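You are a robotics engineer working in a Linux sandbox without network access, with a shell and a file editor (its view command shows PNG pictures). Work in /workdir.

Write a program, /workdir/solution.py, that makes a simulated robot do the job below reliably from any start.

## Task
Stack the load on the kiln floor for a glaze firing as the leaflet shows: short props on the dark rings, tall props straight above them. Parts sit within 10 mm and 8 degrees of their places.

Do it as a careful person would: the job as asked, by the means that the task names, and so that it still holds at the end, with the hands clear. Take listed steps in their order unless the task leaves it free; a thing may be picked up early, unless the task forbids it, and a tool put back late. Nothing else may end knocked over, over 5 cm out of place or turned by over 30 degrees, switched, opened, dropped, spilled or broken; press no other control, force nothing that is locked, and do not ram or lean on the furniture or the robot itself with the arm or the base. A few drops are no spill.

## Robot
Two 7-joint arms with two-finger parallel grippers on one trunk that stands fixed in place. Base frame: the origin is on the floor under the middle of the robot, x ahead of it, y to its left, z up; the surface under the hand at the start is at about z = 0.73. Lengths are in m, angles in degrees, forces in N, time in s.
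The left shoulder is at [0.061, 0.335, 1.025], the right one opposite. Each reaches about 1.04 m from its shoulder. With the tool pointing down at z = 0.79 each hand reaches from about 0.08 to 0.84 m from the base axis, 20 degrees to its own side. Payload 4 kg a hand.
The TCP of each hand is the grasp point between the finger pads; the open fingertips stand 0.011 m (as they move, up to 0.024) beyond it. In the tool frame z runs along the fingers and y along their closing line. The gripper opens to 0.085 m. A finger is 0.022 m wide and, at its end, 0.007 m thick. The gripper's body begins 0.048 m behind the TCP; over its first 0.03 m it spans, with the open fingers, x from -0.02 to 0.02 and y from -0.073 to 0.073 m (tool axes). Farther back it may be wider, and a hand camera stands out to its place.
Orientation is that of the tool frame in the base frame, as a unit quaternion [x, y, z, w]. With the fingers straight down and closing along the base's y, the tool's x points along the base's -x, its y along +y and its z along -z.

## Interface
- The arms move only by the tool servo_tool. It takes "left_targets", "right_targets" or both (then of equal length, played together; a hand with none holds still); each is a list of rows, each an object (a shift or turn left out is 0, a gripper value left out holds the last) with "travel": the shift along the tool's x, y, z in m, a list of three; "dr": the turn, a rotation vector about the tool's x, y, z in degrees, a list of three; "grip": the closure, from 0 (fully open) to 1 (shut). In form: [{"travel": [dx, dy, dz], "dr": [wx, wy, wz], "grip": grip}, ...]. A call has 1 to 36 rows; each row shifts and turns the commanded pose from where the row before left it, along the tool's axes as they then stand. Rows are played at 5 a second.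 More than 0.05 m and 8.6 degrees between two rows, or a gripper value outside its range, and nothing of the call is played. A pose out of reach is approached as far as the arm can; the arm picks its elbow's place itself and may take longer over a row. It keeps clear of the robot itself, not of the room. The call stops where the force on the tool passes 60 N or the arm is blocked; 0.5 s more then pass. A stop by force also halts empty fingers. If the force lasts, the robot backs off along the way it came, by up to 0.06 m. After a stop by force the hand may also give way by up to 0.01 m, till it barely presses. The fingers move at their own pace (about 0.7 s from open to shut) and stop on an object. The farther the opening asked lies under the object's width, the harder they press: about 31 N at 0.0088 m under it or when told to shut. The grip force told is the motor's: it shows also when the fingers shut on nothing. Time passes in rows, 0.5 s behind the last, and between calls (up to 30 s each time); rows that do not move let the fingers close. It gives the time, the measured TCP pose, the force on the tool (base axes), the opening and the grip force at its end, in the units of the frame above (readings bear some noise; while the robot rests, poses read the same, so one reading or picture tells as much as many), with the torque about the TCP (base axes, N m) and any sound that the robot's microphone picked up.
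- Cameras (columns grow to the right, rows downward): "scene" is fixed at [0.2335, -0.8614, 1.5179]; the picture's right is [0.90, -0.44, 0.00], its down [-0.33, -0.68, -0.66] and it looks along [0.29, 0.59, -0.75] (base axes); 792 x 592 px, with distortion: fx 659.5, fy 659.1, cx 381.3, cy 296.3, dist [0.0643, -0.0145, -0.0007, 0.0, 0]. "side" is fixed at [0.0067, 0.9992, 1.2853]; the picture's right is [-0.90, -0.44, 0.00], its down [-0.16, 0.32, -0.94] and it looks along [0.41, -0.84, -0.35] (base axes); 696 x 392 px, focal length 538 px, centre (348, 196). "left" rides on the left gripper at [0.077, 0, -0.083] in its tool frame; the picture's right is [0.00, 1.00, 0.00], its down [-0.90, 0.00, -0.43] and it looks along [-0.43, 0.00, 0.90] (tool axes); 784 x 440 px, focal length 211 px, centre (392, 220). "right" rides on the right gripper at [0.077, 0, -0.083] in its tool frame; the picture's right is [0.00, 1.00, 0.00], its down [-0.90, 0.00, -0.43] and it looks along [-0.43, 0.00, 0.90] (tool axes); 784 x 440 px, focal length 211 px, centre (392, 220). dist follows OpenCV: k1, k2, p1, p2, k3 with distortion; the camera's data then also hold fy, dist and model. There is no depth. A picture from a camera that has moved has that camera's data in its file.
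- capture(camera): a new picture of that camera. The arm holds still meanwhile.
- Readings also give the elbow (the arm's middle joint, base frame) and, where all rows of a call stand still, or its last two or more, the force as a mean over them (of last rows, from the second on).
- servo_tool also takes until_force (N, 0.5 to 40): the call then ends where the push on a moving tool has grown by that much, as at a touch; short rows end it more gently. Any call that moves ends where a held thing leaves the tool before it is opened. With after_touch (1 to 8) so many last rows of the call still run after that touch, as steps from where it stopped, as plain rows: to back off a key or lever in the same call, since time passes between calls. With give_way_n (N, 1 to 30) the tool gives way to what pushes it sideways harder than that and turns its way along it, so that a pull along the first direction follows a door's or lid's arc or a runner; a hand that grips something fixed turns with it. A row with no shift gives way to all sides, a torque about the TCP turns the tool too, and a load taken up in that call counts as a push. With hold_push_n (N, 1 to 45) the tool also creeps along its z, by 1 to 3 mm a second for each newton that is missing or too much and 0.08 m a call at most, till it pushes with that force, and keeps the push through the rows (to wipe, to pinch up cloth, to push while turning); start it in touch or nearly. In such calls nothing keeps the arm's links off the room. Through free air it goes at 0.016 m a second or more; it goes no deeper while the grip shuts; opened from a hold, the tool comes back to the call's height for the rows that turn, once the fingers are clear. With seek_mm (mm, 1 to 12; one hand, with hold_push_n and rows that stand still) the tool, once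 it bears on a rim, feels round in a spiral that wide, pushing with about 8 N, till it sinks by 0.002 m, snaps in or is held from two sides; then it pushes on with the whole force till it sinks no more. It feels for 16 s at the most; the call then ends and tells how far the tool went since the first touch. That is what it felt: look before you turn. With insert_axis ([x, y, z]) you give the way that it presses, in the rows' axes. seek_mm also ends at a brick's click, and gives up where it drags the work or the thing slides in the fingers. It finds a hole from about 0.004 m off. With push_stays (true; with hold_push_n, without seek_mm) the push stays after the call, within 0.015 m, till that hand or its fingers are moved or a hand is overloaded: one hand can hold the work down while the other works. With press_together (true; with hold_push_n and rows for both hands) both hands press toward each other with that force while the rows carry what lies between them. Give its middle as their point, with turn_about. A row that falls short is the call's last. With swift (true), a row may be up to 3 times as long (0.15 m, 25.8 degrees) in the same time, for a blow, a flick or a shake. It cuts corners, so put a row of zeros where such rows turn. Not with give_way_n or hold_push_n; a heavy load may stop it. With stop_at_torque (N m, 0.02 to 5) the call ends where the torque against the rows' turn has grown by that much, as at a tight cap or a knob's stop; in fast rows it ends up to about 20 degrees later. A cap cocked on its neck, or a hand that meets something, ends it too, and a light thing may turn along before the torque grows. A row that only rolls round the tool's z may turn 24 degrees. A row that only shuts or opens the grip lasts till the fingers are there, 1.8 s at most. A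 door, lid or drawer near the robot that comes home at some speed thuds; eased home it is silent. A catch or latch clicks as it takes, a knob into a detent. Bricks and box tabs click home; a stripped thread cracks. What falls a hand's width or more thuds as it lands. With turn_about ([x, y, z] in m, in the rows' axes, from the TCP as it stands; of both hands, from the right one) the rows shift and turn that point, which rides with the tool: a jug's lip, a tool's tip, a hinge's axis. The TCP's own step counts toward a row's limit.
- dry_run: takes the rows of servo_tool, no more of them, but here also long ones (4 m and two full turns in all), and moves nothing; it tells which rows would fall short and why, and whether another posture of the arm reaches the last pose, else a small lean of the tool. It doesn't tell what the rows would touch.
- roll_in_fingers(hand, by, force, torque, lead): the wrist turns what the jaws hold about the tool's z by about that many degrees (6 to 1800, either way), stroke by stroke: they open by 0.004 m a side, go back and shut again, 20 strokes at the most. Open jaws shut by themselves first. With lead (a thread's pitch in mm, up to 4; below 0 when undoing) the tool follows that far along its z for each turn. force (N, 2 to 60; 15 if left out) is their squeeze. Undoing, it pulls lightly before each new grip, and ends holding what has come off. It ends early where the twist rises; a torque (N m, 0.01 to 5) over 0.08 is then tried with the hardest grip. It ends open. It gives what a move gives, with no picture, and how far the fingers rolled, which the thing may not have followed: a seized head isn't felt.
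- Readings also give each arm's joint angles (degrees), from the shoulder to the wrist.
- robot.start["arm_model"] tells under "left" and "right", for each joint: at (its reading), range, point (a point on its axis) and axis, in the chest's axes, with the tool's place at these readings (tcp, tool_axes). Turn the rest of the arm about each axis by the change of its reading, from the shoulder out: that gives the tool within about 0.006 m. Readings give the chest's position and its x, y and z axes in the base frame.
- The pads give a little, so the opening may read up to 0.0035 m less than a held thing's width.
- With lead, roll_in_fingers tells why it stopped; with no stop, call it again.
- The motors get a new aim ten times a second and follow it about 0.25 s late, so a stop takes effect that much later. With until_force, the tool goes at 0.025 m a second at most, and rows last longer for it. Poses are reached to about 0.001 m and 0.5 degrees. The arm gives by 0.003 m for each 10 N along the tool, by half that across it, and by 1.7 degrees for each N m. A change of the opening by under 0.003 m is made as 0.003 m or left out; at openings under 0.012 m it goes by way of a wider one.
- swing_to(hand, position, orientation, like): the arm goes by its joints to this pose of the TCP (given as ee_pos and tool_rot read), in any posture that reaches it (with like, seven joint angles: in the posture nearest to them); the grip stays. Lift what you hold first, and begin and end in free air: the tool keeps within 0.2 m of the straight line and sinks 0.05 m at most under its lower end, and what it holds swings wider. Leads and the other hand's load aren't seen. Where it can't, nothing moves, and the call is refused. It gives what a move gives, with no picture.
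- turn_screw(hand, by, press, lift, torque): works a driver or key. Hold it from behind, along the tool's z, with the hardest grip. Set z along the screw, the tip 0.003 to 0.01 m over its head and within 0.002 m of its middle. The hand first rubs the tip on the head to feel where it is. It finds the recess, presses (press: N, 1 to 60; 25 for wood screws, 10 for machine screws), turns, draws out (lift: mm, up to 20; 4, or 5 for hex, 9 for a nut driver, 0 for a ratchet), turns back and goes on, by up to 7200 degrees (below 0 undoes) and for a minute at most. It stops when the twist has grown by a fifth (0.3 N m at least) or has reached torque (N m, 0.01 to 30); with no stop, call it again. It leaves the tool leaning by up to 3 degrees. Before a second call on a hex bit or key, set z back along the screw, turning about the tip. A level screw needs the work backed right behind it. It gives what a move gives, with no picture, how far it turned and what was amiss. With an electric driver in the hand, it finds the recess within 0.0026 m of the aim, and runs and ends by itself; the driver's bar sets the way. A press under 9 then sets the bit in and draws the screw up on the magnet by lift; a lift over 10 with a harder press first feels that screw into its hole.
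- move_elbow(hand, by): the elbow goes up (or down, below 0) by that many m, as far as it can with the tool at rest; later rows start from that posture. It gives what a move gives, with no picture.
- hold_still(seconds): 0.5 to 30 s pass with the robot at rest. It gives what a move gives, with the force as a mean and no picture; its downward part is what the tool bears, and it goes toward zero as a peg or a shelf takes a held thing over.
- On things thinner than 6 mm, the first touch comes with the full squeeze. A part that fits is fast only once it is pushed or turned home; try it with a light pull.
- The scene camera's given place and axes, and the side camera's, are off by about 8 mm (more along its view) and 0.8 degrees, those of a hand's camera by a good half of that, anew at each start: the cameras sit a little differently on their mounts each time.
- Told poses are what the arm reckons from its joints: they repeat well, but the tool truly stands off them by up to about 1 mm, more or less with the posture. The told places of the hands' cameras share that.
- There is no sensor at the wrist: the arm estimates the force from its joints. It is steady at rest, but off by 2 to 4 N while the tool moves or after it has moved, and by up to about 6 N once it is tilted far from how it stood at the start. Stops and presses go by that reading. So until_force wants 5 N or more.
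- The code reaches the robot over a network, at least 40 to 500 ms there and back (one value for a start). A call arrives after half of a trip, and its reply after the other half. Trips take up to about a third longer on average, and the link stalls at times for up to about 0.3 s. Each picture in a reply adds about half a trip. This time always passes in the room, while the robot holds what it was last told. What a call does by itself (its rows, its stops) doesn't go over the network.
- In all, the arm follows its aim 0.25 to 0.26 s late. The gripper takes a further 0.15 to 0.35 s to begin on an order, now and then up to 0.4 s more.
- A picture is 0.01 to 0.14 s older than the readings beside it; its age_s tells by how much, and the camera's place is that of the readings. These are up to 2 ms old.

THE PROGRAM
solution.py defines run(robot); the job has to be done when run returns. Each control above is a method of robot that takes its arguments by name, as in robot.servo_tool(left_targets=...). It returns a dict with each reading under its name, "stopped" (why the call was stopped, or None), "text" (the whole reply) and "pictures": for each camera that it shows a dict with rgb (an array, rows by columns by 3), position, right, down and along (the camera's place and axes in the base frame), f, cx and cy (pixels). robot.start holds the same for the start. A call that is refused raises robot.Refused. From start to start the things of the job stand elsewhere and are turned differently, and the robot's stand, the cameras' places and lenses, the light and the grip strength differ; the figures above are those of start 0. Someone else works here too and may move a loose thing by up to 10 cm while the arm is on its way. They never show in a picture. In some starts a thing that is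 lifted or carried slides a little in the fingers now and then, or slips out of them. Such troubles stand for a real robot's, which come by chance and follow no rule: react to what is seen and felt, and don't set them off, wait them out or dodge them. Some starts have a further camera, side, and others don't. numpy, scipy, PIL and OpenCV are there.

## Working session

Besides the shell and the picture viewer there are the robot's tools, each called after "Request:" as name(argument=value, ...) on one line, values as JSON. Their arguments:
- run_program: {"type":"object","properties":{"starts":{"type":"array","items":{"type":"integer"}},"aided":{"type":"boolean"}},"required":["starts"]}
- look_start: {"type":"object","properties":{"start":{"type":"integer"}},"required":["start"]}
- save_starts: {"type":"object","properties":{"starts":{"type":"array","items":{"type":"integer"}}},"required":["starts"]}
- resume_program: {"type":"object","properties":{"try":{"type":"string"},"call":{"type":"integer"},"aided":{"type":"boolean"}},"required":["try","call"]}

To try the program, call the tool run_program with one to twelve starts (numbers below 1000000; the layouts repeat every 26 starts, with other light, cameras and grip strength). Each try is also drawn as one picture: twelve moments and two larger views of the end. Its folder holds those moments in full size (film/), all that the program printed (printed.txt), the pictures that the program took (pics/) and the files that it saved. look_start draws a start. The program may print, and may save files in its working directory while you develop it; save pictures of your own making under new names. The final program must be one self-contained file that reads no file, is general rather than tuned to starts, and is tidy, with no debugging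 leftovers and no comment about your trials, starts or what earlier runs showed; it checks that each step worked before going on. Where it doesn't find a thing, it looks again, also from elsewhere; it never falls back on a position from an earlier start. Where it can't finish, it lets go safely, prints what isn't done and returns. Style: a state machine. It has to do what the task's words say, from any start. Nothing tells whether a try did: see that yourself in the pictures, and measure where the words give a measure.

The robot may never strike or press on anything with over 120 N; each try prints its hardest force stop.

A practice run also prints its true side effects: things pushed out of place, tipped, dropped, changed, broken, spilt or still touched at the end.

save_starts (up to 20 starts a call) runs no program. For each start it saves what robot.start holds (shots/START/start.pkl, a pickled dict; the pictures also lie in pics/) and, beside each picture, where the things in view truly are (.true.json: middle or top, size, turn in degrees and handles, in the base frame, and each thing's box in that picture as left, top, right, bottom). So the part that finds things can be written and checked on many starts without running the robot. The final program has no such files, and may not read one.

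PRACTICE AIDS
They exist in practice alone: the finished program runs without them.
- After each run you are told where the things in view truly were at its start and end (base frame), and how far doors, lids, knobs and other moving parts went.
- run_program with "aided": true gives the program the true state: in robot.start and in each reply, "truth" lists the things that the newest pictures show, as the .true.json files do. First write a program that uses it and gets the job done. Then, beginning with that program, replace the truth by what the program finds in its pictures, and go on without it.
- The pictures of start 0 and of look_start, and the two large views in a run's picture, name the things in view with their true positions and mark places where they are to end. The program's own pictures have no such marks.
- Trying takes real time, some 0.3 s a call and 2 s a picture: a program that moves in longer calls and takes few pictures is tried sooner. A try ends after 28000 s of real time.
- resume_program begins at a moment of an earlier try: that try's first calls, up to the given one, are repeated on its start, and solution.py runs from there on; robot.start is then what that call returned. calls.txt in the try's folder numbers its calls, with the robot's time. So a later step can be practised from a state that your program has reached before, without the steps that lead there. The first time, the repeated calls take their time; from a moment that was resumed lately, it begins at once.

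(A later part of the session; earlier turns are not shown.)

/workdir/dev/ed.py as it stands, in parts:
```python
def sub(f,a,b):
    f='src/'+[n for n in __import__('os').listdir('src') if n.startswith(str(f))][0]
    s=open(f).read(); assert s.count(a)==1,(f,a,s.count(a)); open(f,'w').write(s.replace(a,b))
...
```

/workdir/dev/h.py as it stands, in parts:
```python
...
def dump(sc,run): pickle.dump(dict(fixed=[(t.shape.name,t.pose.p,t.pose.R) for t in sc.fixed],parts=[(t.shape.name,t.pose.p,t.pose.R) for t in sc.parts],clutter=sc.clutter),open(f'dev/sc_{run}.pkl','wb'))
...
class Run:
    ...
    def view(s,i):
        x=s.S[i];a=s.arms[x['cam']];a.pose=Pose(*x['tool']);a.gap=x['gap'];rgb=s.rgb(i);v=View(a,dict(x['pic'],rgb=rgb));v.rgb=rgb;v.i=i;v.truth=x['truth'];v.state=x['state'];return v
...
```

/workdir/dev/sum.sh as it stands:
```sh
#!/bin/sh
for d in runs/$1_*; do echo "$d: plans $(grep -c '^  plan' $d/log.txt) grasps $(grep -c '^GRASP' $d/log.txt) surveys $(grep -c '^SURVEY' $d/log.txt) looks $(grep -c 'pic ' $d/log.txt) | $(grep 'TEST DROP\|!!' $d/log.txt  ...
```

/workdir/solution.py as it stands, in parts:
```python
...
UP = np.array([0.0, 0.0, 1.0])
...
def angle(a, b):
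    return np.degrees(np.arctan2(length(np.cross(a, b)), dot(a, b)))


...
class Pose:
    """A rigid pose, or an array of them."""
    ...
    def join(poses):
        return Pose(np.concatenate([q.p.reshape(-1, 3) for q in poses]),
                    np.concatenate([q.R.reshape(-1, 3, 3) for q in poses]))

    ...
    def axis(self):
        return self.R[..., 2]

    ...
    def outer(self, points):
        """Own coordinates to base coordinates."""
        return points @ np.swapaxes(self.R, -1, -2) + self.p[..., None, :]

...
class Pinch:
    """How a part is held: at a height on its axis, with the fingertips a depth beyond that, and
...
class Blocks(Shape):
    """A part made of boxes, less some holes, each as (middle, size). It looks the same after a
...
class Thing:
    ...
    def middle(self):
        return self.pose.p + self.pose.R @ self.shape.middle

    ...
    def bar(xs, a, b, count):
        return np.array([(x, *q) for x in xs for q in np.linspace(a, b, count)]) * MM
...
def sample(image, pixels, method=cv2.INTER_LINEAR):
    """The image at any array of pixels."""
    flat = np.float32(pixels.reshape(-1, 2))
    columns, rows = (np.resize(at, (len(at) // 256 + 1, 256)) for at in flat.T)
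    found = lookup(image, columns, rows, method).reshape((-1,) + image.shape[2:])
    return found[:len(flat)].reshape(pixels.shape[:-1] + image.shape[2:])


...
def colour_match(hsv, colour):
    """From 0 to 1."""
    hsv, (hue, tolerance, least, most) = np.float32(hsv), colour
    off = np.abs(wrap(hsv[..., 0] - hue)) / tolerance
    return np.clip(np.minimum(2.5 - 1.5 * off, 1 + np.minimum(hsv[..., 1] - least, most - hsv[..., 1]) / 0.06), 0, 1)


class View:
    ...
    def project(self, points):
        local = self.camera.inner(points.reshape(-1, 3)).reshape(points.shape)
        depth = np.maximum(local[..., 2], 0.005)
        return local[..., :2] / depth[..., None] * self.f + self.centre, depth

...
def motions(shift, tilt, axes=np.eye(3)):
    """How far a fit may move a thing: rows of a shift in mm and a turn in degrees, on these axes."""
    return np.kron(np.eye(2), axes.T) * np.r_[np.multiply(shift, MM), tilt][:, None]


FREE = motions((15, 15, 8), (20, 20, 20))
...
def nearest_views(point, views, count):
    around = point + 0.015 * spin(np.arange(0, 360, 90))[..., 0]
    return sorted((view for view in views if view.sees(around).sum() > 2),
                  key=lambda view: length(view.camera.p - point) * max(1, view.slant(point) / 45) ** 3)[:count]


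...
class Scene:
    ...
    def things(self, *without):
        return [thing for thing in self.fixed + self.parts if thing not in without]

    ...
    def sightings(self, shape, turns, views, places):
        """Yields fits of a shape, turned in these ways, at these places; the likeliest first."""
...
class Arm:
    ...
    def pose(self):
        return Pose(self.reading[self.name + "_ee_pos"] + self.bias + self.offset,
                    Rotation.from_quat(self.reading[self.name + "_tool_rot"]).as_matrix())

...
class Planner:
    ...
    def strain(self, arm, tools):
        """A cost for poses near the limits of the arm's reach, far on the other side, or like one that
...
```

```bash
cd /workdir && dev/sum.sh 033 | cut -c1-140; ./build.sh && cp -r src /tmp/src_033 && python3 - <<'E'
import ast,re,collections
s=open('solution.py').read();t=ast.parse(s)
names=collections.Counter(re.findall(r'[A-Za-z_]\w*',s))
defs=set()
for n in ast.walk(t):
    if isinstance(n,(ast.FunctionDef,ast.ClassDef)): defs.add(n.name)
    if isinstance(n,ast.Name) and isinstance(n.ctx,ast.Store): defs.add(n.id)
    if isinstance(n,ast.Attribute) and isinstance(n.ctx,ast.Store): defs.add(n.attr)
    if isinstance(n,ast.arg): defs.add(n.arg)
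print('used once:',sorted(d for d in defs if names[d]<2 and d.upper() not in names))
print('max line',max(map(len,s.split('\n'))), [i+1 for i,l in enumerate(s.split('\n')) if len(l)>135])
print(re.findall(r'.*(?:open\(|pickle|truth|debug|TODO|trial|\bstart \d|imwrite|print\().*',s))
print([l.strip() for l in s.split('\n') if '#' in l and '---' not in l])
E
cat src/20_shapes.py | sed -n '120,217p'
```

```text
runs/033_start84: plans 20 grasps 19 surveys 1 looks 155 | 
runs/033_start85: plans 19 grasps 19 surveys 1 looks 150 | 
runs/033_start86: plans 19 grasps 19 surveys 1 looks 146 | 
runs/033_start87: plans 19 grasps 19 surveys 1 looks 147 | 
runs/033_start91: plans 19 grasps 19 surveys 1 looks 151 | 
runs/033_start94: plans 22 grasps 21 surveys 1 looks 164 | !! Halted stopped in row 27 (left hand): the held thing left the tool; th;
runs/033_start95: plans 19 grasps 19 surveys 1 looks 146 | 
runs/033_start97: plans 19 grasps 19 surveys 1 looks 146 | 
runs/033_start98: plans 20 grasps 19 surveys 1 looks 157 | 
runs/033_start99: plans 20 grasps 19 surveys 1 looks 152 | 
1861 solution.py
used once: ['__bool__', '__getitem__', '__len__', '__matmul__']
max line 142 [293, 303, 712, 772, 824, 840]
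['                print("Can\'t go on: %s" % why)', '                print("Halted in %s: %s" % (state.name, why))', '        print("Not done: " + ", ".join("step %d %s" % (slot.step, slot.shape.name) for slot in undone)']
['# Geometry', '# Shapes. Each has its origin in the middle of its foot and its z upward.', '# Seeing', "# An outline has to match in every direction, which one along a mere straight edge doesn't.", '# The things on the table', '# The arms', '# Planning', '# The job', '# The load', '# Moving and looking', '# The states']


class Blocks(Shape):
    """A part made of boxes, less some holes, each as (middle, size). It looks the same after a
    turn by its period."""

    def __init__(self, name, colour, boxes, edges, period, holes=(), pinch=None, hull_steps=3):
        steps = np.linspace(-0.5, 0.5, hull_steps)
        signs = np.array(list(itertools.product(steps, steps, (-0.5, 0.5))))
        hull = np.concatenate([middle + signs * size for middle, size in boxes])
        super().__init__(name, colour, np.concatenate(edges), hull, pinch)
        self.boxes, self.holes, self.period = np.array(boxes) * MM, np.array(holes) * MM, period

    def distance(self, points):
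        def box(middle, size):
            beyond = np.abs(points - middle) - size / 2
            return length(np.maximum(beyond, 0)) + np.minimum(beyond.max(-1), 0)
        return np.max([np.min([box(*b) for b in self.boxes], 0)] + [-box(*h) for h in self.holes], 0)


PROP_SPOTS = ((-66, -47), (66, -47), (0, 47))
FRONT_SPOT, LEFT_SPOT, RIGHT_SPOT = (0, -42), (-58, 28), (58, 28)
RINGS = np.concatenate([circle(13, (*spot, 45), (0, 1), (0, 1), 1.0, 20) for spot in PROP_SPOTS])

TABLE = Blocks("table", None, [((0, 0, -20), (4000, 4000, 40))], [rectangle(UP * 0, 4000, 4000, 4000)], 90)
BOARD = Blocks("board", None, [((0, 0, 4.5), (328, 800, 9))], [rectangle(UP * 9, 328, 800, 25)], 180)
LEAFLET = Blocks("leaflet", None, [((0, 0, 6), (300, 420, 12))], [rectangle(UP * 12, 300, 420, 15)], 180)
FLOOR = Blocks("kiln floor", (44, 14, 0.1, 0.55), [((0, 0, 22.5), (220, 180, 45)), ((0, -97, 24), (60, 14, 24))],
               [rectangle(UP * 45, 215, 175, 14), RINGS], 360)
BATT = Blocks("batt", (40, 180, 0.0, 0.4), [((0, 0, 4.5), (170, 130, 9))],
              [rectangle(UP * 9, 170, 130, 12)] + [rectangle((u, 0, 9), 24, 34, 9, outward=-1) for u in (-23, 23)], 180,
              holes=[((u, 0, 4.5), (24, 34, 90)) for u in (-23, 23)], pinch=Pinch(4.5, 10, (22, 22), (0, 180)), hull_steps=11)
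BATTENS = Blocks("battens", None, [((u, 0, 4), (12, 119, 8)) for u in (-59.5, 59.5)],
                 [rectangle((u, 0, 8), 12, 119, 12) for u in (-59.5, 59.5)], 180)
CONE_PACK = Blocks("cone pack", (17, 4.5, 0.58, 0.85), [((0, 0, 6), (43, 19, 12))] + [((u, 0, 23.5), (1, 1, 23)) for u in (-13, 0, 13)],
                   [rectangle(UP * 11, 42.8, 19.4, 5, 0.3), rectangle(UP * 1.5, 42.8, 19.4, 5, 0.3, facing=-1)]
                   + [cone((u, 0, 12.3), 4.6, 1.6, 22.7) for u in (-13.1, 0, 13.1)],
                   360, pinch=Pinch(10, 7, (44, 44, 20, 20), (0, 180, 90, 270)))
CONE_PACK.coloured = 0.012
TAN = (33, 5, 0.47, 0.78)
BLUE = (215, 25, 0.09, 0.7)
SHORT_PROP = Turned("short prop", TAN, [(12.8, 0), (12.9, 42)], 4.4, Pinch(28, 14, (26,)), reversible=True)
TALL_PROP = Turned("tall prop", TAN, [(12.8, 0), (12.9, 62)], 4.4, Pinch(44, 14, (26,)), reversible=True)
DISH = Turned("salt dish", (8, 7, 0.33, 0.68), [(16, 0), (20.5, 7), (22, 25.8)], 18.1, Pinch(20, 10, (44,)))
EGG_CUP = Turned("egg cup", (42, 6, 0.6, 0.92), [(16.2, 0), (16, 4.3), (11.5, 10.3), (19.8, 23.4), (20.1, 41.8)], 16, Pinch(35, 10, (40,)))
TUMBLER = Turned("tumbler", (92, 28, 0.2, 0.6), [(16.2, 0), (17.9, 3.6), (20.1, 49.8)], 16, Pinch(40, 14, (39,)))
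CUP = Turned("cup", (25, 5, 0.66, 0.95), [(15, 0), (20.8, 8.7), (22.1, 34)], 18, Pinch(28, 14, (44,)))
DISC = Turned("disc", (22, 5, 0.6, 0.82), [(24, 0), (24.7, 9.9)], 0, Pinch(7, 4.6, (50,)), reversible=True)
JAR = Turned("jar", BLUE, [(19.2, 0), (23.8, 7.8), (24, 33.2), (20.3, 41.8)], 17.2, Pinch(28, 14, (48,)))
JAR.seat = 0.035
LID = Turned("lid", BLUE, [(13.6, 0), (16, 7), (23, 7), (23.2, 9.5), (7.5, 13.8), (7.6, 27.3)], 0, Pinch(23, 6, (15,)))
VASE = Turned("vase", (315, 32, 0.15, 0.5), [(15, 0), (20.4, 18), (20.4, 23), (11, 47), (12.2, 64)], 8.6, Pinch(58, 11, (24,)))


@dataclass(eq=False)
class Thing:
    shape: Shape
    pose: Pose

    @property
    def middle(self):
        return self.pose.p + self.pose.R @ self.shape.middle

    @property
    def top(self):
        return self.pose.outer(self.shape.hull)[:, 2].max()

    @property
    def tilt(self):
        return angle(self.pose.axis, UP)

    def distance(self, points):
        return self.shape.distance(self.pose.inner(points))

    def reversed(self):
        """Its pose with the other end for its foot."""
        return self.pose @ Pose(2 * self.shape.middle, turn([180, 0, 0]))


def fingertip(gap):
    """How far beyond the TCP the fingertips stand at an opening."""
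    return np.sqrt(0.0575 ** 2 - (gap / 2 - 0.0055) ** 2) - 0.033


def hand_parts(gap):
    """The hand at an opening, as groups of spheres (x, y, z, radius) in the tool frame."""
    def bar(xs, a, b, count):
        return np.array([(x, *q) for x in xs for q in np.linspace(a, b, count)]) * MM
    y, z = gap / MM / 2, fingertip(gap) / MM
    wide, narrow = (-9, -3, 3, 9), (-7, 7)
    finger = [np.vstack([bar(wide, (y + 2, z - 2, 2), (y + 2, z - 36, 2), 7), bar(wide, (y + 5, z - 2, 2), (y + 5, z - 6, 2), 2),
                         bar(wide, (y + 11, z - 10, 2), (y + 11, z - 36, 2), 5)]),
              np.vstack([bar(narrow, (y + 9, z - 44, 8), (y + 25, z - 51, 8), 3), bar(narrow, (y + 32, z - 58, 9), (63, -90, 9), 5)]),
              bar((-12, 0, 12), (y + 8, z - 50, 8), (13, -80, 8), 5)]
    body = [bar((-10, 10), (-20, -65, 17), (20, -65, 17), 3), bar((0,), (-18, -92, 34), (18, -92, 34), 2),
            bar((0,), (0, -125, 50), (0, -320, 56), 7), bar((-42,), (-8, -98, 20), (8, -98, 20), 2),
            bar((58, 83), (0, -99, 26), (0, -99, 26), 1), bar((62,), (-28, -155, 32), (28, -155, 32), 3)]
    return finger + [part * [1, -1, 1, 1] for part in finger] + body
```

```bash
cd /workdir && awk 'length>130{print FILENAME":"FNR": "$0}' src/*.py
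```

```text
src/20_shapes.py:154: CONE_PACK = Blocks("cone pack", (17, 4.5, 0.58, 0.85), [((0, 0, 6), (43, 19, 12))] + [((u, 0, 23.5), (1, 1, 23)) for u in (-13, 0, 13)],
src/20_shapes.py:164: EGG_CUP = Turned("egg cup", (42, 6, 0.6, 0.92), [(16.2, 0), (16, 4.3), (11.5, 10.3), (19.8, 23.4), (20.1, 41.8)], 16, Pinch(35, 10, (40,)))
src/20_shapes.py:212:               np.vstack([bar(narrow, (y + 9, z - 44, 8), (y + 25, z - 51, 8), 3), bar(narrow, (y + 32, z - 58, 9), (63, -90, 9), 5)]),
src/30_vision.py:213:             matches.extend(colour_match(sample(view.hsv, view.project(now.pose.outer(inside))[0], cv2.INTER_NEAREST), shape.colour))
src/35_scene.py:84:         return [other for other in self.parts if other is not thing and other.middle[2] > thing.pose.outer(thing.shape.hull)[:, 2].min()
src/35_scene.py:144:                         found.append(fit(guess.thing, nearest_views(guess.thing.middle, views, 5), self.things(), FREE, (8, 5, 3, 2, 1.5)))
src/35_scene.py:179:             alike = np.einsum("nij,ij->n", poses.R, poses.R[best]) > 2.8 if shape.period else angle(poses.axis, poses.axis[best]) < 22
src/35_scene.py:196:             places = places[cKDTree(self.clutter).query(places * FLAT + UP * (self.table.top + 0.012), distance_upper_bound=0.015)[0] > 0.015]
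src/35_scene.py:212:         searches = [(shape, self.sightings(shape, turns, views, places)) for shape in set(shapes) - {BATT} for turns in attitudes(shape)]
src/50_planner.py:223:                 cost = self.strain(arm, starts) + angle(starts.axis, -UP) / 30 + 30 * np.exp(-room / 0.0035) - 100 * min(free, 0.06)
src/60_job.py:471:             slips = np.array([level @ [x, 0, z] for x in np.arange(-0.012, 0.013, 0.002) for z in np.arange(-0.024, 0.005, 0.002)])
src/60_job.py:473:             starts = Pose.join([sighting.thing.pose, poses.shifted(slips[evidence(expected.shape, poses, slips, [view]).argmax(1)])])
src/60_job.py:474:             found = [fit(Thing(expected.shape, start), [view], others, motions((3, 0.5, 3), (0, 8, 0), level)) for start in starts]
```

```bash
cd /workdir && ls && ls src && cat build.sh && awk 'length>130{print FILENAME":"FNR": "$0}' src/*.py && wc -l solution.py && diff -r src /tmp/src_033 && echo same
```

```text
__pycache__
build.sh
dev
pics
runs
shots
solution.py
src
start0
view
10_geom.py
20_shapes.py
30_vision.py
35_scene.py
40_arm.py
50_planner.py
60_job.py
#!/bin/sh
cd /workdir; cat src/[1-6]*.py > solution.py
[ "$1" = dbg ] && cat dev/dbg.py >> solution.py
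python3 -m py_compile solution.py && wc -l solution.py
src/20_shapes.py:154: CONE_PACK = Blocks("cone pack", (17, 4.5, 0.58, 0.85), [((0, 0, 6), (43, 19, 12))] + [((u, 0, 23.5), (1, 1, 23)) for u in (-13, 0, 13)],
src/20_shapes.py:164: EGG_CUP = Turned("egg cup", (42, 6, 0.6, 0.92), [(16.2, 0), (16, 4.3), (11.5, 10.3), (19.8, 23.4), (20.1, 41.8)], 16, Pinch(35, 10, (40,)))
src/20_shapes.py:212:               np.vstack([bar(narrow, (y + 9, z - 44, 8), (y + 25, z - 51, 8), 3), bar(narrow, (y + 32, z - 58, 9), (63, -90, 9), 5)]),
src/30_vision.py:213:             matches.extend(colour_match(sample(view.hsv, view.project(now.pose.outer(inside))[0], cv2.INTER_NEAREST), shape.colour))
src/35_scene.py:84:         return [other for other in self.parts if other is not thing and other.middle[2] > thing.pose.outer(thing.shape.hull)[:, 2].min()
src/35_scene.py:144:                         found.append(fit(guess.thing, nearest_views(guess.thing.middle, views, 5), self.things(), FREE, (8, 5, 3, 2, 1.5)))
src/35_scene.py:179:             alike = np.einsum("nij,ij->n", poses.R, poses.R[best]) > 2.8 if shape.period else angle(poses.axis, poses.axis[best]) < 22
src/35_scene.py:196:             places = places[cKDTree(self.clutter).query(places * FLAT + UP * (self.table.top + 0.012), distance_upper_bound=0.015)[0] > 0.015]
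src/35_scene.py:212:         searches = [(shape, self.sightings(shape, turns, views, places)) for shape in set(shapes) - {BATT} for turns in attitudes(shape)]
src/50_planner.py:223:                 cost = self.strain(arm, starts) + angle(starts.axis, -UP) / 30 + 30 * np.exp(-room / 0.0035) - 100 * min(free, 0.06)
src/60_job.py:471:             slips = np.array([level @ [x, 0, z] for x in np.arange(-0.012, 0.013, 0.002) for z in np.arange(-0.024, 0.005, 0.002)])
src/60_job.py:473:             starts = Pose.join([sighting.thing.pose, poses.shifted(slips[evidence(expected.shape, poses, slips, [view]).argmax(1)])])
src/60_job.py:474:             found = [fit(Thing(expected.shape, start), [view], others, motions((3, 0.5, 3), (0, 8, 0), level)) for start in starts]
1861 solution.py
same
```

```bash
cd /workdir && cat dev/ed.py; sed -n '150,168p;208,214p' src/20_shapes.py; echo ----; sed -n '205,216p' src/30_vision.py; echo ----; sed -n '80,87p;136,148p;174,183p;190,216p' src/35_scene.py; echo ----; sed -n '218,226p' src/50_planner.py; echo ----; sed -n '455,490p' src/60_job.py
```

```text
def sub(f,a,b):
    f='src/'+[n for n in __import__('os').listdir('src') if n.startswith(str(f))][0]
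    s=open(f).read(); assert s.count(a)==1,(f,a,s.count(a)); open(f,'w').write(s.replace(a,b))
def between(f,a,b,new):
    f='src/'+[n for n in __import__('os').listdir('src') if n.startswith(str(f))][0]
    s=open(f).read(); assert s.count(a)==1,(f,a,s.count(a)); i=s.index(a); j=s.index(b,i+1) if b else len(s); open(f,'w').write(s[:i]+new+s[j:])
              [rectangle(UP * 9, 170, 130, 12)] + [rectangle((u, 0, 9), 24, 34, 9, outward=-1) for u in (-23, 23)], 180,
              holes=[((u, 0, 4.5), (24, 34, 90)) for u in (-23, 23)], pinch=Pinch(4.5, 10, (22, 22), (0, 180)), hull_steps=11)
BATTENS = Blocks("battens", None, [((u, 0, 4), (12, 119, 8)) for u in (-59.5, 59.5)],
                 [rectangle((u, 0, 8), 12, 119, 12) for u in (-59.5, 59.5)], 180)
CONE_PACK = Blocks("cone pack", (17, 4.5, 0.58, 0.85), [((0, 0, 6), (43, 19, 12))] + [((u, 0, 23.5), (1, 1, 23)) for u in (-13, 0, 13)],
                   [rectangle(UP * 11, 42.8, 19.4, 5, 0.3), rectangle(UP * 1.5, 42.8, 19.4, 5, 0.3, facing=-1)]
                   + [cone((u, 0, 12.3), 4.6, 1.6, 22.7) for u in (-13.1, 0, 13.1)],
                   360, pinch=Pinch(10, 7, (44, 44, 20, 20), (0, 180, 90, 270)))
CONE_PACK.coloured = 0.012
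TAN = (33, 5, 0.47, 0.78)
BLUE = (215, 25, 0.09, 0.7)
SHORT_PROP = Turned("short prop", TAN, [(12.8, 0), (12.9, 42)], 4.4, Pinch(28, 14, (26,)), reversible=True)
TALL_PROP = Turned("tall prop", TAN, [(12.8, 0), (12.9, 62)], 4.4, Pinch(44, 14, (26,)), reversible=True)
DISH = Turned("salt dish", (8, 7, 0.33, 0.68), [(16, 0), (20.5, 7), (22, 25.8)], 18.1, Pinch(20, 10, (44,)))
EGG_CUP = Turned("egg cup", (42, 6, 0.6, 0.92), [(16.2, 0), (16, 4.3), (11.5, 10.3), (19.8, 23.4), (20.1, 41.8)], 16, Pinch(35, 10, (40,)))
TUMBLER = Turned("tumbler", (92, 28, 0.2, 0.6), [(16.2, 0), (17.9, 3.6), (20.1, 49.8)], 16, Pinch(40, 14, (39,)))
CUP = Turned("cup", (25, 5, 0.66, 0.95), [(15, 0), (20.8, 8.7), (22.1, 34)], 18, Pinch(28, 14, (44,)))
DISC = Turned("disc", (22, 5, 0.6, 0.82), [(24, 0), (24.7, 9.9)], 0, Pinch(7, 4.6, (50,)), reversible=True)
JAR = Turned("jar", BLUE, [(19.2, 0), (23.8, 7.8), (24, 33.2), (20.3, 41.8)], 17.2, Pinch(28, 14, (48,)))
    y, z = gap / MM / 2, fingertip(gap) / MM
    wide, narrow = (-9, -3, 3, 9), (-7, 7)
    finger = [np.vstack([bar(wide, (y + 2, z - 2, 2), (y + 2, z - 36, 2), 7), bar(wide, (y + 5, z - 2, 2), (y + 5, z - 6, 2), 2),
                         bar(wide, (y + 11, z - 10, 2), (y + 11, z - 36, 2), 5)]),
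              np.vstack([bar(narrow, (y + 9, z - 44, 8), (y + 25, z - 51, 8), 3), bar(narrow, (y + 32, z - 58, 9), (63, -90, 9), 5)]),
              bar((-12, 0, 12), (y + 8, z - 50, 8), (13, -80, 8), 5)]
    body = [bar((-10, 10), (-20, -65, 17), (20, -65, 17), 3), bar((0,), (-18, -92, 34), (18, -92, 34), 2),
----
        # An outline has to match in every direction, which one along a mere straight edge doesn't.
        some, every = ((unit(gains).T * share) @ unit(gains) + np.eye(3) for share in (matched, weights))
        edges = min(edges, 1.35 * np.linalg.eigvals(np.linalg.solve(every, some)).real.min())
    colour = 1.0
    if shape.colour:
        matches = []
        for view, points, *_ in outlines:
            inside = 0.8 * points[points[:, 2] <= shape.coloured] + 0.1 * shape.coloured * UP
            matches.extend(colour_match(sample(view.hsv, view.project(now.pose.outer(inside))[0], cv2.INTER_NEAREST), shape.colour))
        colour = sum(matches) / max(len(matches), 1)
    return Sighting(now, edges, colour, sum(o[4] for o in outlines), weights.sum())

----

    def over(self, thing):
        """The parts that reach into a thing or lie over it."""
        column = [Thing(thing.shape, thing.pose.raised(height)) for height in np.arange(0.005, 0.2, 0.005)]
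        return [other for other in self.parts if other is not thing and other.middle[2] > thing.pose.outer(thing.shape.hull)[:, 2].min()
                and max(overlap(raised, other) for raised in column) > 0.002]

    def room(self, poses, spheres, things):
            for a, b in view.vents():
                b = np.outer(1 + length(b - a) * np.tan(np.radians(np.arange(-60, 61, 6))), b)
                middles = view.camera.p + (a + b) / 2 * VENT_SPACING / length(b - a)[:, None]
                turns = (turn(tipping((b - a) * FLAT, b - a)) @ spin(heading(b - a)))[:, None] @ rolls
                poses = Pose.join([Pose(middles[:, None] - turns[..., 2] * BATT.height, turns)])
                for pose in poses[np.argsort(-evidence(BATT, poses, np.zeros((1, 3)), [view])[:, 0])[:2]]:
                    guess = fit(Thing(BATT, pose), [view], self.things(), FREE, (8, 5, 3, 2))
                    if guess.quality > 0.35 and length((places - guess.thing.middle) * FLAT).min() < 0.03:
                        found.append(fit(guess.thing, nearest_views(guess.thing.middle, views, 5), self.things(), FREE, (8, 5, 3, 2, 1.5)))
        return found

    def likely_places(self, shape, views, places):
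        """Those of the places where the pictures have the shape's colour and, near by, edges in several directions."""
        poses, scores = Pose.join(poses), np.concatenate(scores)
        middles = poses.outer(shape.middle[None])[:, 0]
        while scores.max(initial=0) > 0.12:
            best = np.argmax(scores)
            apart = length(middles - middles[best])
            alike = np.einsum("nij,ij->n", poses.R, poses.R[best]) > 2.8 if shape.period else angle(poses.axis, poses.axis[best]) < 22
            scores[alike & (apart < 0.014)] = 0
            scores[apart < 0.03] *= 0.8
            near = nearest_views(middles[best], views, 5)
            sighting = fit(Thing(shape, poses[best]), near, self.things())

    def find(self, shapes, views, places, least):
        """Searches for these parts, and searches on for those that aren't clearly seen. Adds those it finds
        with some least quality and returns their sightings. Keeps the other likely sightings as hunches."""
        shapes, found, added = list(shapes), [], []
        if len(self.clutter):
            places = places[cKDTree(self.clutter).query(places * FLAT + UP * (self.table.top + 0.012), distance_upper_bound=0.015)[0] > 0.015]

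        def accept(needed):
            for sighting in sorted(found, key=lambda s: -s.quality):
                thing = sighting.thing
                if thing.shape in shapes and sighting.quality > needed and sighting.shown > 1.2 and self.possible(thing):
                    shapes.remove(thing.shape)
                    self.parts.append(thing)
                    self.settle(thing, views)
                    found.remove(sighting)
                    added.append(sighting)

        if BATT in shapes:
            found += self.batt_sightings(views, places)
            accept(least)
        places = places * FLAT + np.outer(self.ground(places), UP)
        searches = [(shape, self.sightings(shape, turns, views, places)) for shape in set(shapes) - {BATT} for turns in attitudes(shape)]
        for effort, needed in ((4, CLEARLY_SEEN), (16, least)):
            for shape, search in searches:
                if shape in shapes:
                    found += itertools.islice(search, effort * (1 + shapes.count(shape)))
----
            down = starts.raised(np.linspace(0, PUSH_RISE, 6)[:, None])
            onward = starts.shifted(np.vstack([steps, steps[-1] + np.outer(stairs(0, PUSH_RISE), UP)])[:, None])
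            room = np.minimum(scene.room(down, hand(0), scene.things()).min(0), scene.room(onward, hand(0), others).min(0))
            free = min(other.distance(end[None])[0] for other in others if other not in (scene.table, scene.board))
            for arm in self.arms:
                cost = self.strain(arm, starts) + angle(starts.axis, -UP) / 30 + 30 * np.exp(-room / 0.0035) - 100 * min(free, 0.06)
                cost[(room < 0.001) | (arm.ease(onward).min(0) < 0)] = np.inf
                if np.isfinite(cost.min()):
                    yield Push(cost.min(), arm, starts[np.argmin(cost)], steps[-1])
----
        arm, move = self.arm, self.move
        path = self.planner.route(arm, arm.aim, move.tool(move.place.part).raised(0.02), self.load_spheres(), [move.thing])
        arm.follow(path)
        return State.SET_DOWN

    def measure_hold(self):
        """Looks whether the part has slid down or turned in the fingers. Returns the view."""
        if not self.grips():
            raise Halted("the %s has slipped out" % self.move.thing.shape.name)
        arm, move, view = self.arm, self.move, self.look()
        expected, others = Thing(move.thing.shape, arm.pose @ move.held), self.scene.things(move.thing)
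        level = spin(heading(arm.pose.R[:, 1]) - 90)
        sighting = fit(expected, [view], others, motions((0, 0.5, 4), (0, 0, 0), level), (8, 5, 3, 2, 1.5))
        changed = length(sighting.thing.middle - expected.middle) > 0.0012
        if sighting.quality < 0.5:
            turns = turn(np.outer([0, -12, 12, -24, 24], level[:, 1])) @ expected.pose.R
            slips = np.array([level @ [x, 0, z] for x in np.arange(-0.012, 0.013, 0.002) for z in np.arange(-0.024, 0.005, 0.002)])
            poses = Pose(expected.middle - turns @ expected.shape.middle, turns)
            starts = Pose.join([sighting.thing.pose, poses.shifted(slips[evidence(expected.shape, poses, slips, [view]).argmax(1)])])
            found = [fit(Thing(expected.shape, start), [view], others, motions((3, 0.5, 3), (0, 8, 0), level)) for start in starts]
            worth = [other.quality - other.thing.pose.twist_to(expected.pose) / 200 for other in found]
            if max(worth) > max(sighting.quality + 0.15, 0.45):
                sighting, changed = found[np.argmax(worth)], True
        if changed and sighting.quality > 0.35:
            move.held = arm.pose.inverse() @ sighting.thing.pose
        move.thing.pose = arm.pose @ move.held
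        return view

    def set_down(self):
        """Lowers the part till it all but stands, without pressing on the load, and lets go."""
        arm, move, thing = self.arm, self.move, self.move.thing
        view = self.measure_hold()
        for under in self.scene.parts:
            if under.shape is self.slot.on and length(move.place.part.p - self.goal(self.slot).p) < 0.005:
                sighting = fit(under, [view], self.scene.things(under), SLIDING, (3, 2, 1.5))
                if sighting.quality > 0.5 and sighting.shown > 0.3:
```

```bash
cd /workdir && cp solution.py /tmp/solution_033.py && python3 - <<'EOF'
exec(open('dev/ed.py').read())
sub(20,'CONE_PACK = Blocks("cone pack", (17, 4.5, 0.58, 0.85), [((0, 0, 6)','CONE_PACK = Blocks("cone pack", (17, 4.5, 0.58, 0.85),\n                   [((0, 0, 6)')
sub(20,'(20.1, 41.8)], 16, Pinch(35','(20.1, 41.8)], 16,\n                 Pinch(35')
sub(20,'(y + 25, z - 51, 8), 3), bar(narrow','(y + 25, z - 51, 8), 3),\n                         bar(narrow')
sub(30,'matches.extend(colour_match(sample(view.hsv, view.project(now.pose.outer(inside))[0], cv2.INTER_NEAREST), shape.colour))',
 'matches.extend(colour_match(sample(view.hsv, view.project(now.pose.outer(inside))[0], cv2.INTER_NEAREST),\n                                        shape.colour))')
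sub(35,'return [other for other in self.parts if other is not thing and other.middle[2]','return [other for other in self.parts\n                if other is not thing and other.middle[2]')
sub(35,'nearest_views(guess.thing.middle, views, 5), self.things(), FREE, (8, 5, 3, 2, 1.5)))','nearest_views(guess.thing.middle, views, 5), self.things(), FREE,\n                                         (8, 5, 3, 2, 1.5)))')
sub(35,'alike = np.einsum("nij,ij->n", poses.R, poses.R[best]) > 2.8 if shape.period else angle(poses.axis, poses.axis[best]) < 22',
 'alike = (np.einsum("nij,ij->n", poses.R, poses.R[best]) > 2.8 if shape.period\n                     else angle(poses.axis, poses.axis[best]) < 22)')
sub(35,'(self.table.top + 0.012), distance_upper_bound','(self.table.top + 0.012),\n                                                        distance_upper_bound')
sub(35,'searches = [(shape, self.sightings(shape, turns, views, places)) for shape','searches = [(shape, self.sightings(shape, turns, views, places))\n                    for shape')
sub(50,'cost = self.strain(arm, starts) + angle(starts.axis, -UP) / 30 + 30 * np.exp(-room / 0.0035) - 100 * min(free, 0.06)',
 'cost = (self.strain(arm, starts) + angle(starts.axis, -UP) / 30 + 30 * np.exp(-room / 0.0035)\n                        - 100 * min(free, 0.06))')
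sub(60,'slips = np.array([level @ [x, 0, z] for x in np.arange(-0.012, 0.013, 0.002) for z','slips = np.array([level @ [x, 0, z]\n                              for x in np.arange(-0.012, 0.013, 0.002) for z')
sub(60,'starts = Pose.join([sighting.thing.pose, poses.shifted','starts = Pose.join([sighting.thing.pose,\n                                poses.shifted')
sub(60,'motions((3, 0.5, 3), (0, 8, 0), level)) for start in starts]','motions((3, 0.5, 3), (0, 8, 0), level))\n                     for start in starts]')
EOF
./build.sh && awk 'length>130' solution.py | wc -l && python3 - <<'EOF'
import ast
a=ast.dump(ast.parse(open('/tmp/solution_033.py').read())); b=ast.dump(ast.parse(open('/workdir/solution.py').read()))
print('same tree:',a==b)
EOF
grep -nE "open\(|pickle|truth|imwrite|np\.save|np\.load|dbg" solution.py; md5sum solution.py; cp solution.py /tmp/solution_034.py; cp -r src /tmp/src_034
```

```text
1874 solution.py
0
same tree: True
61baa859c6f8222019f782bcf74191f6  solution.py
```

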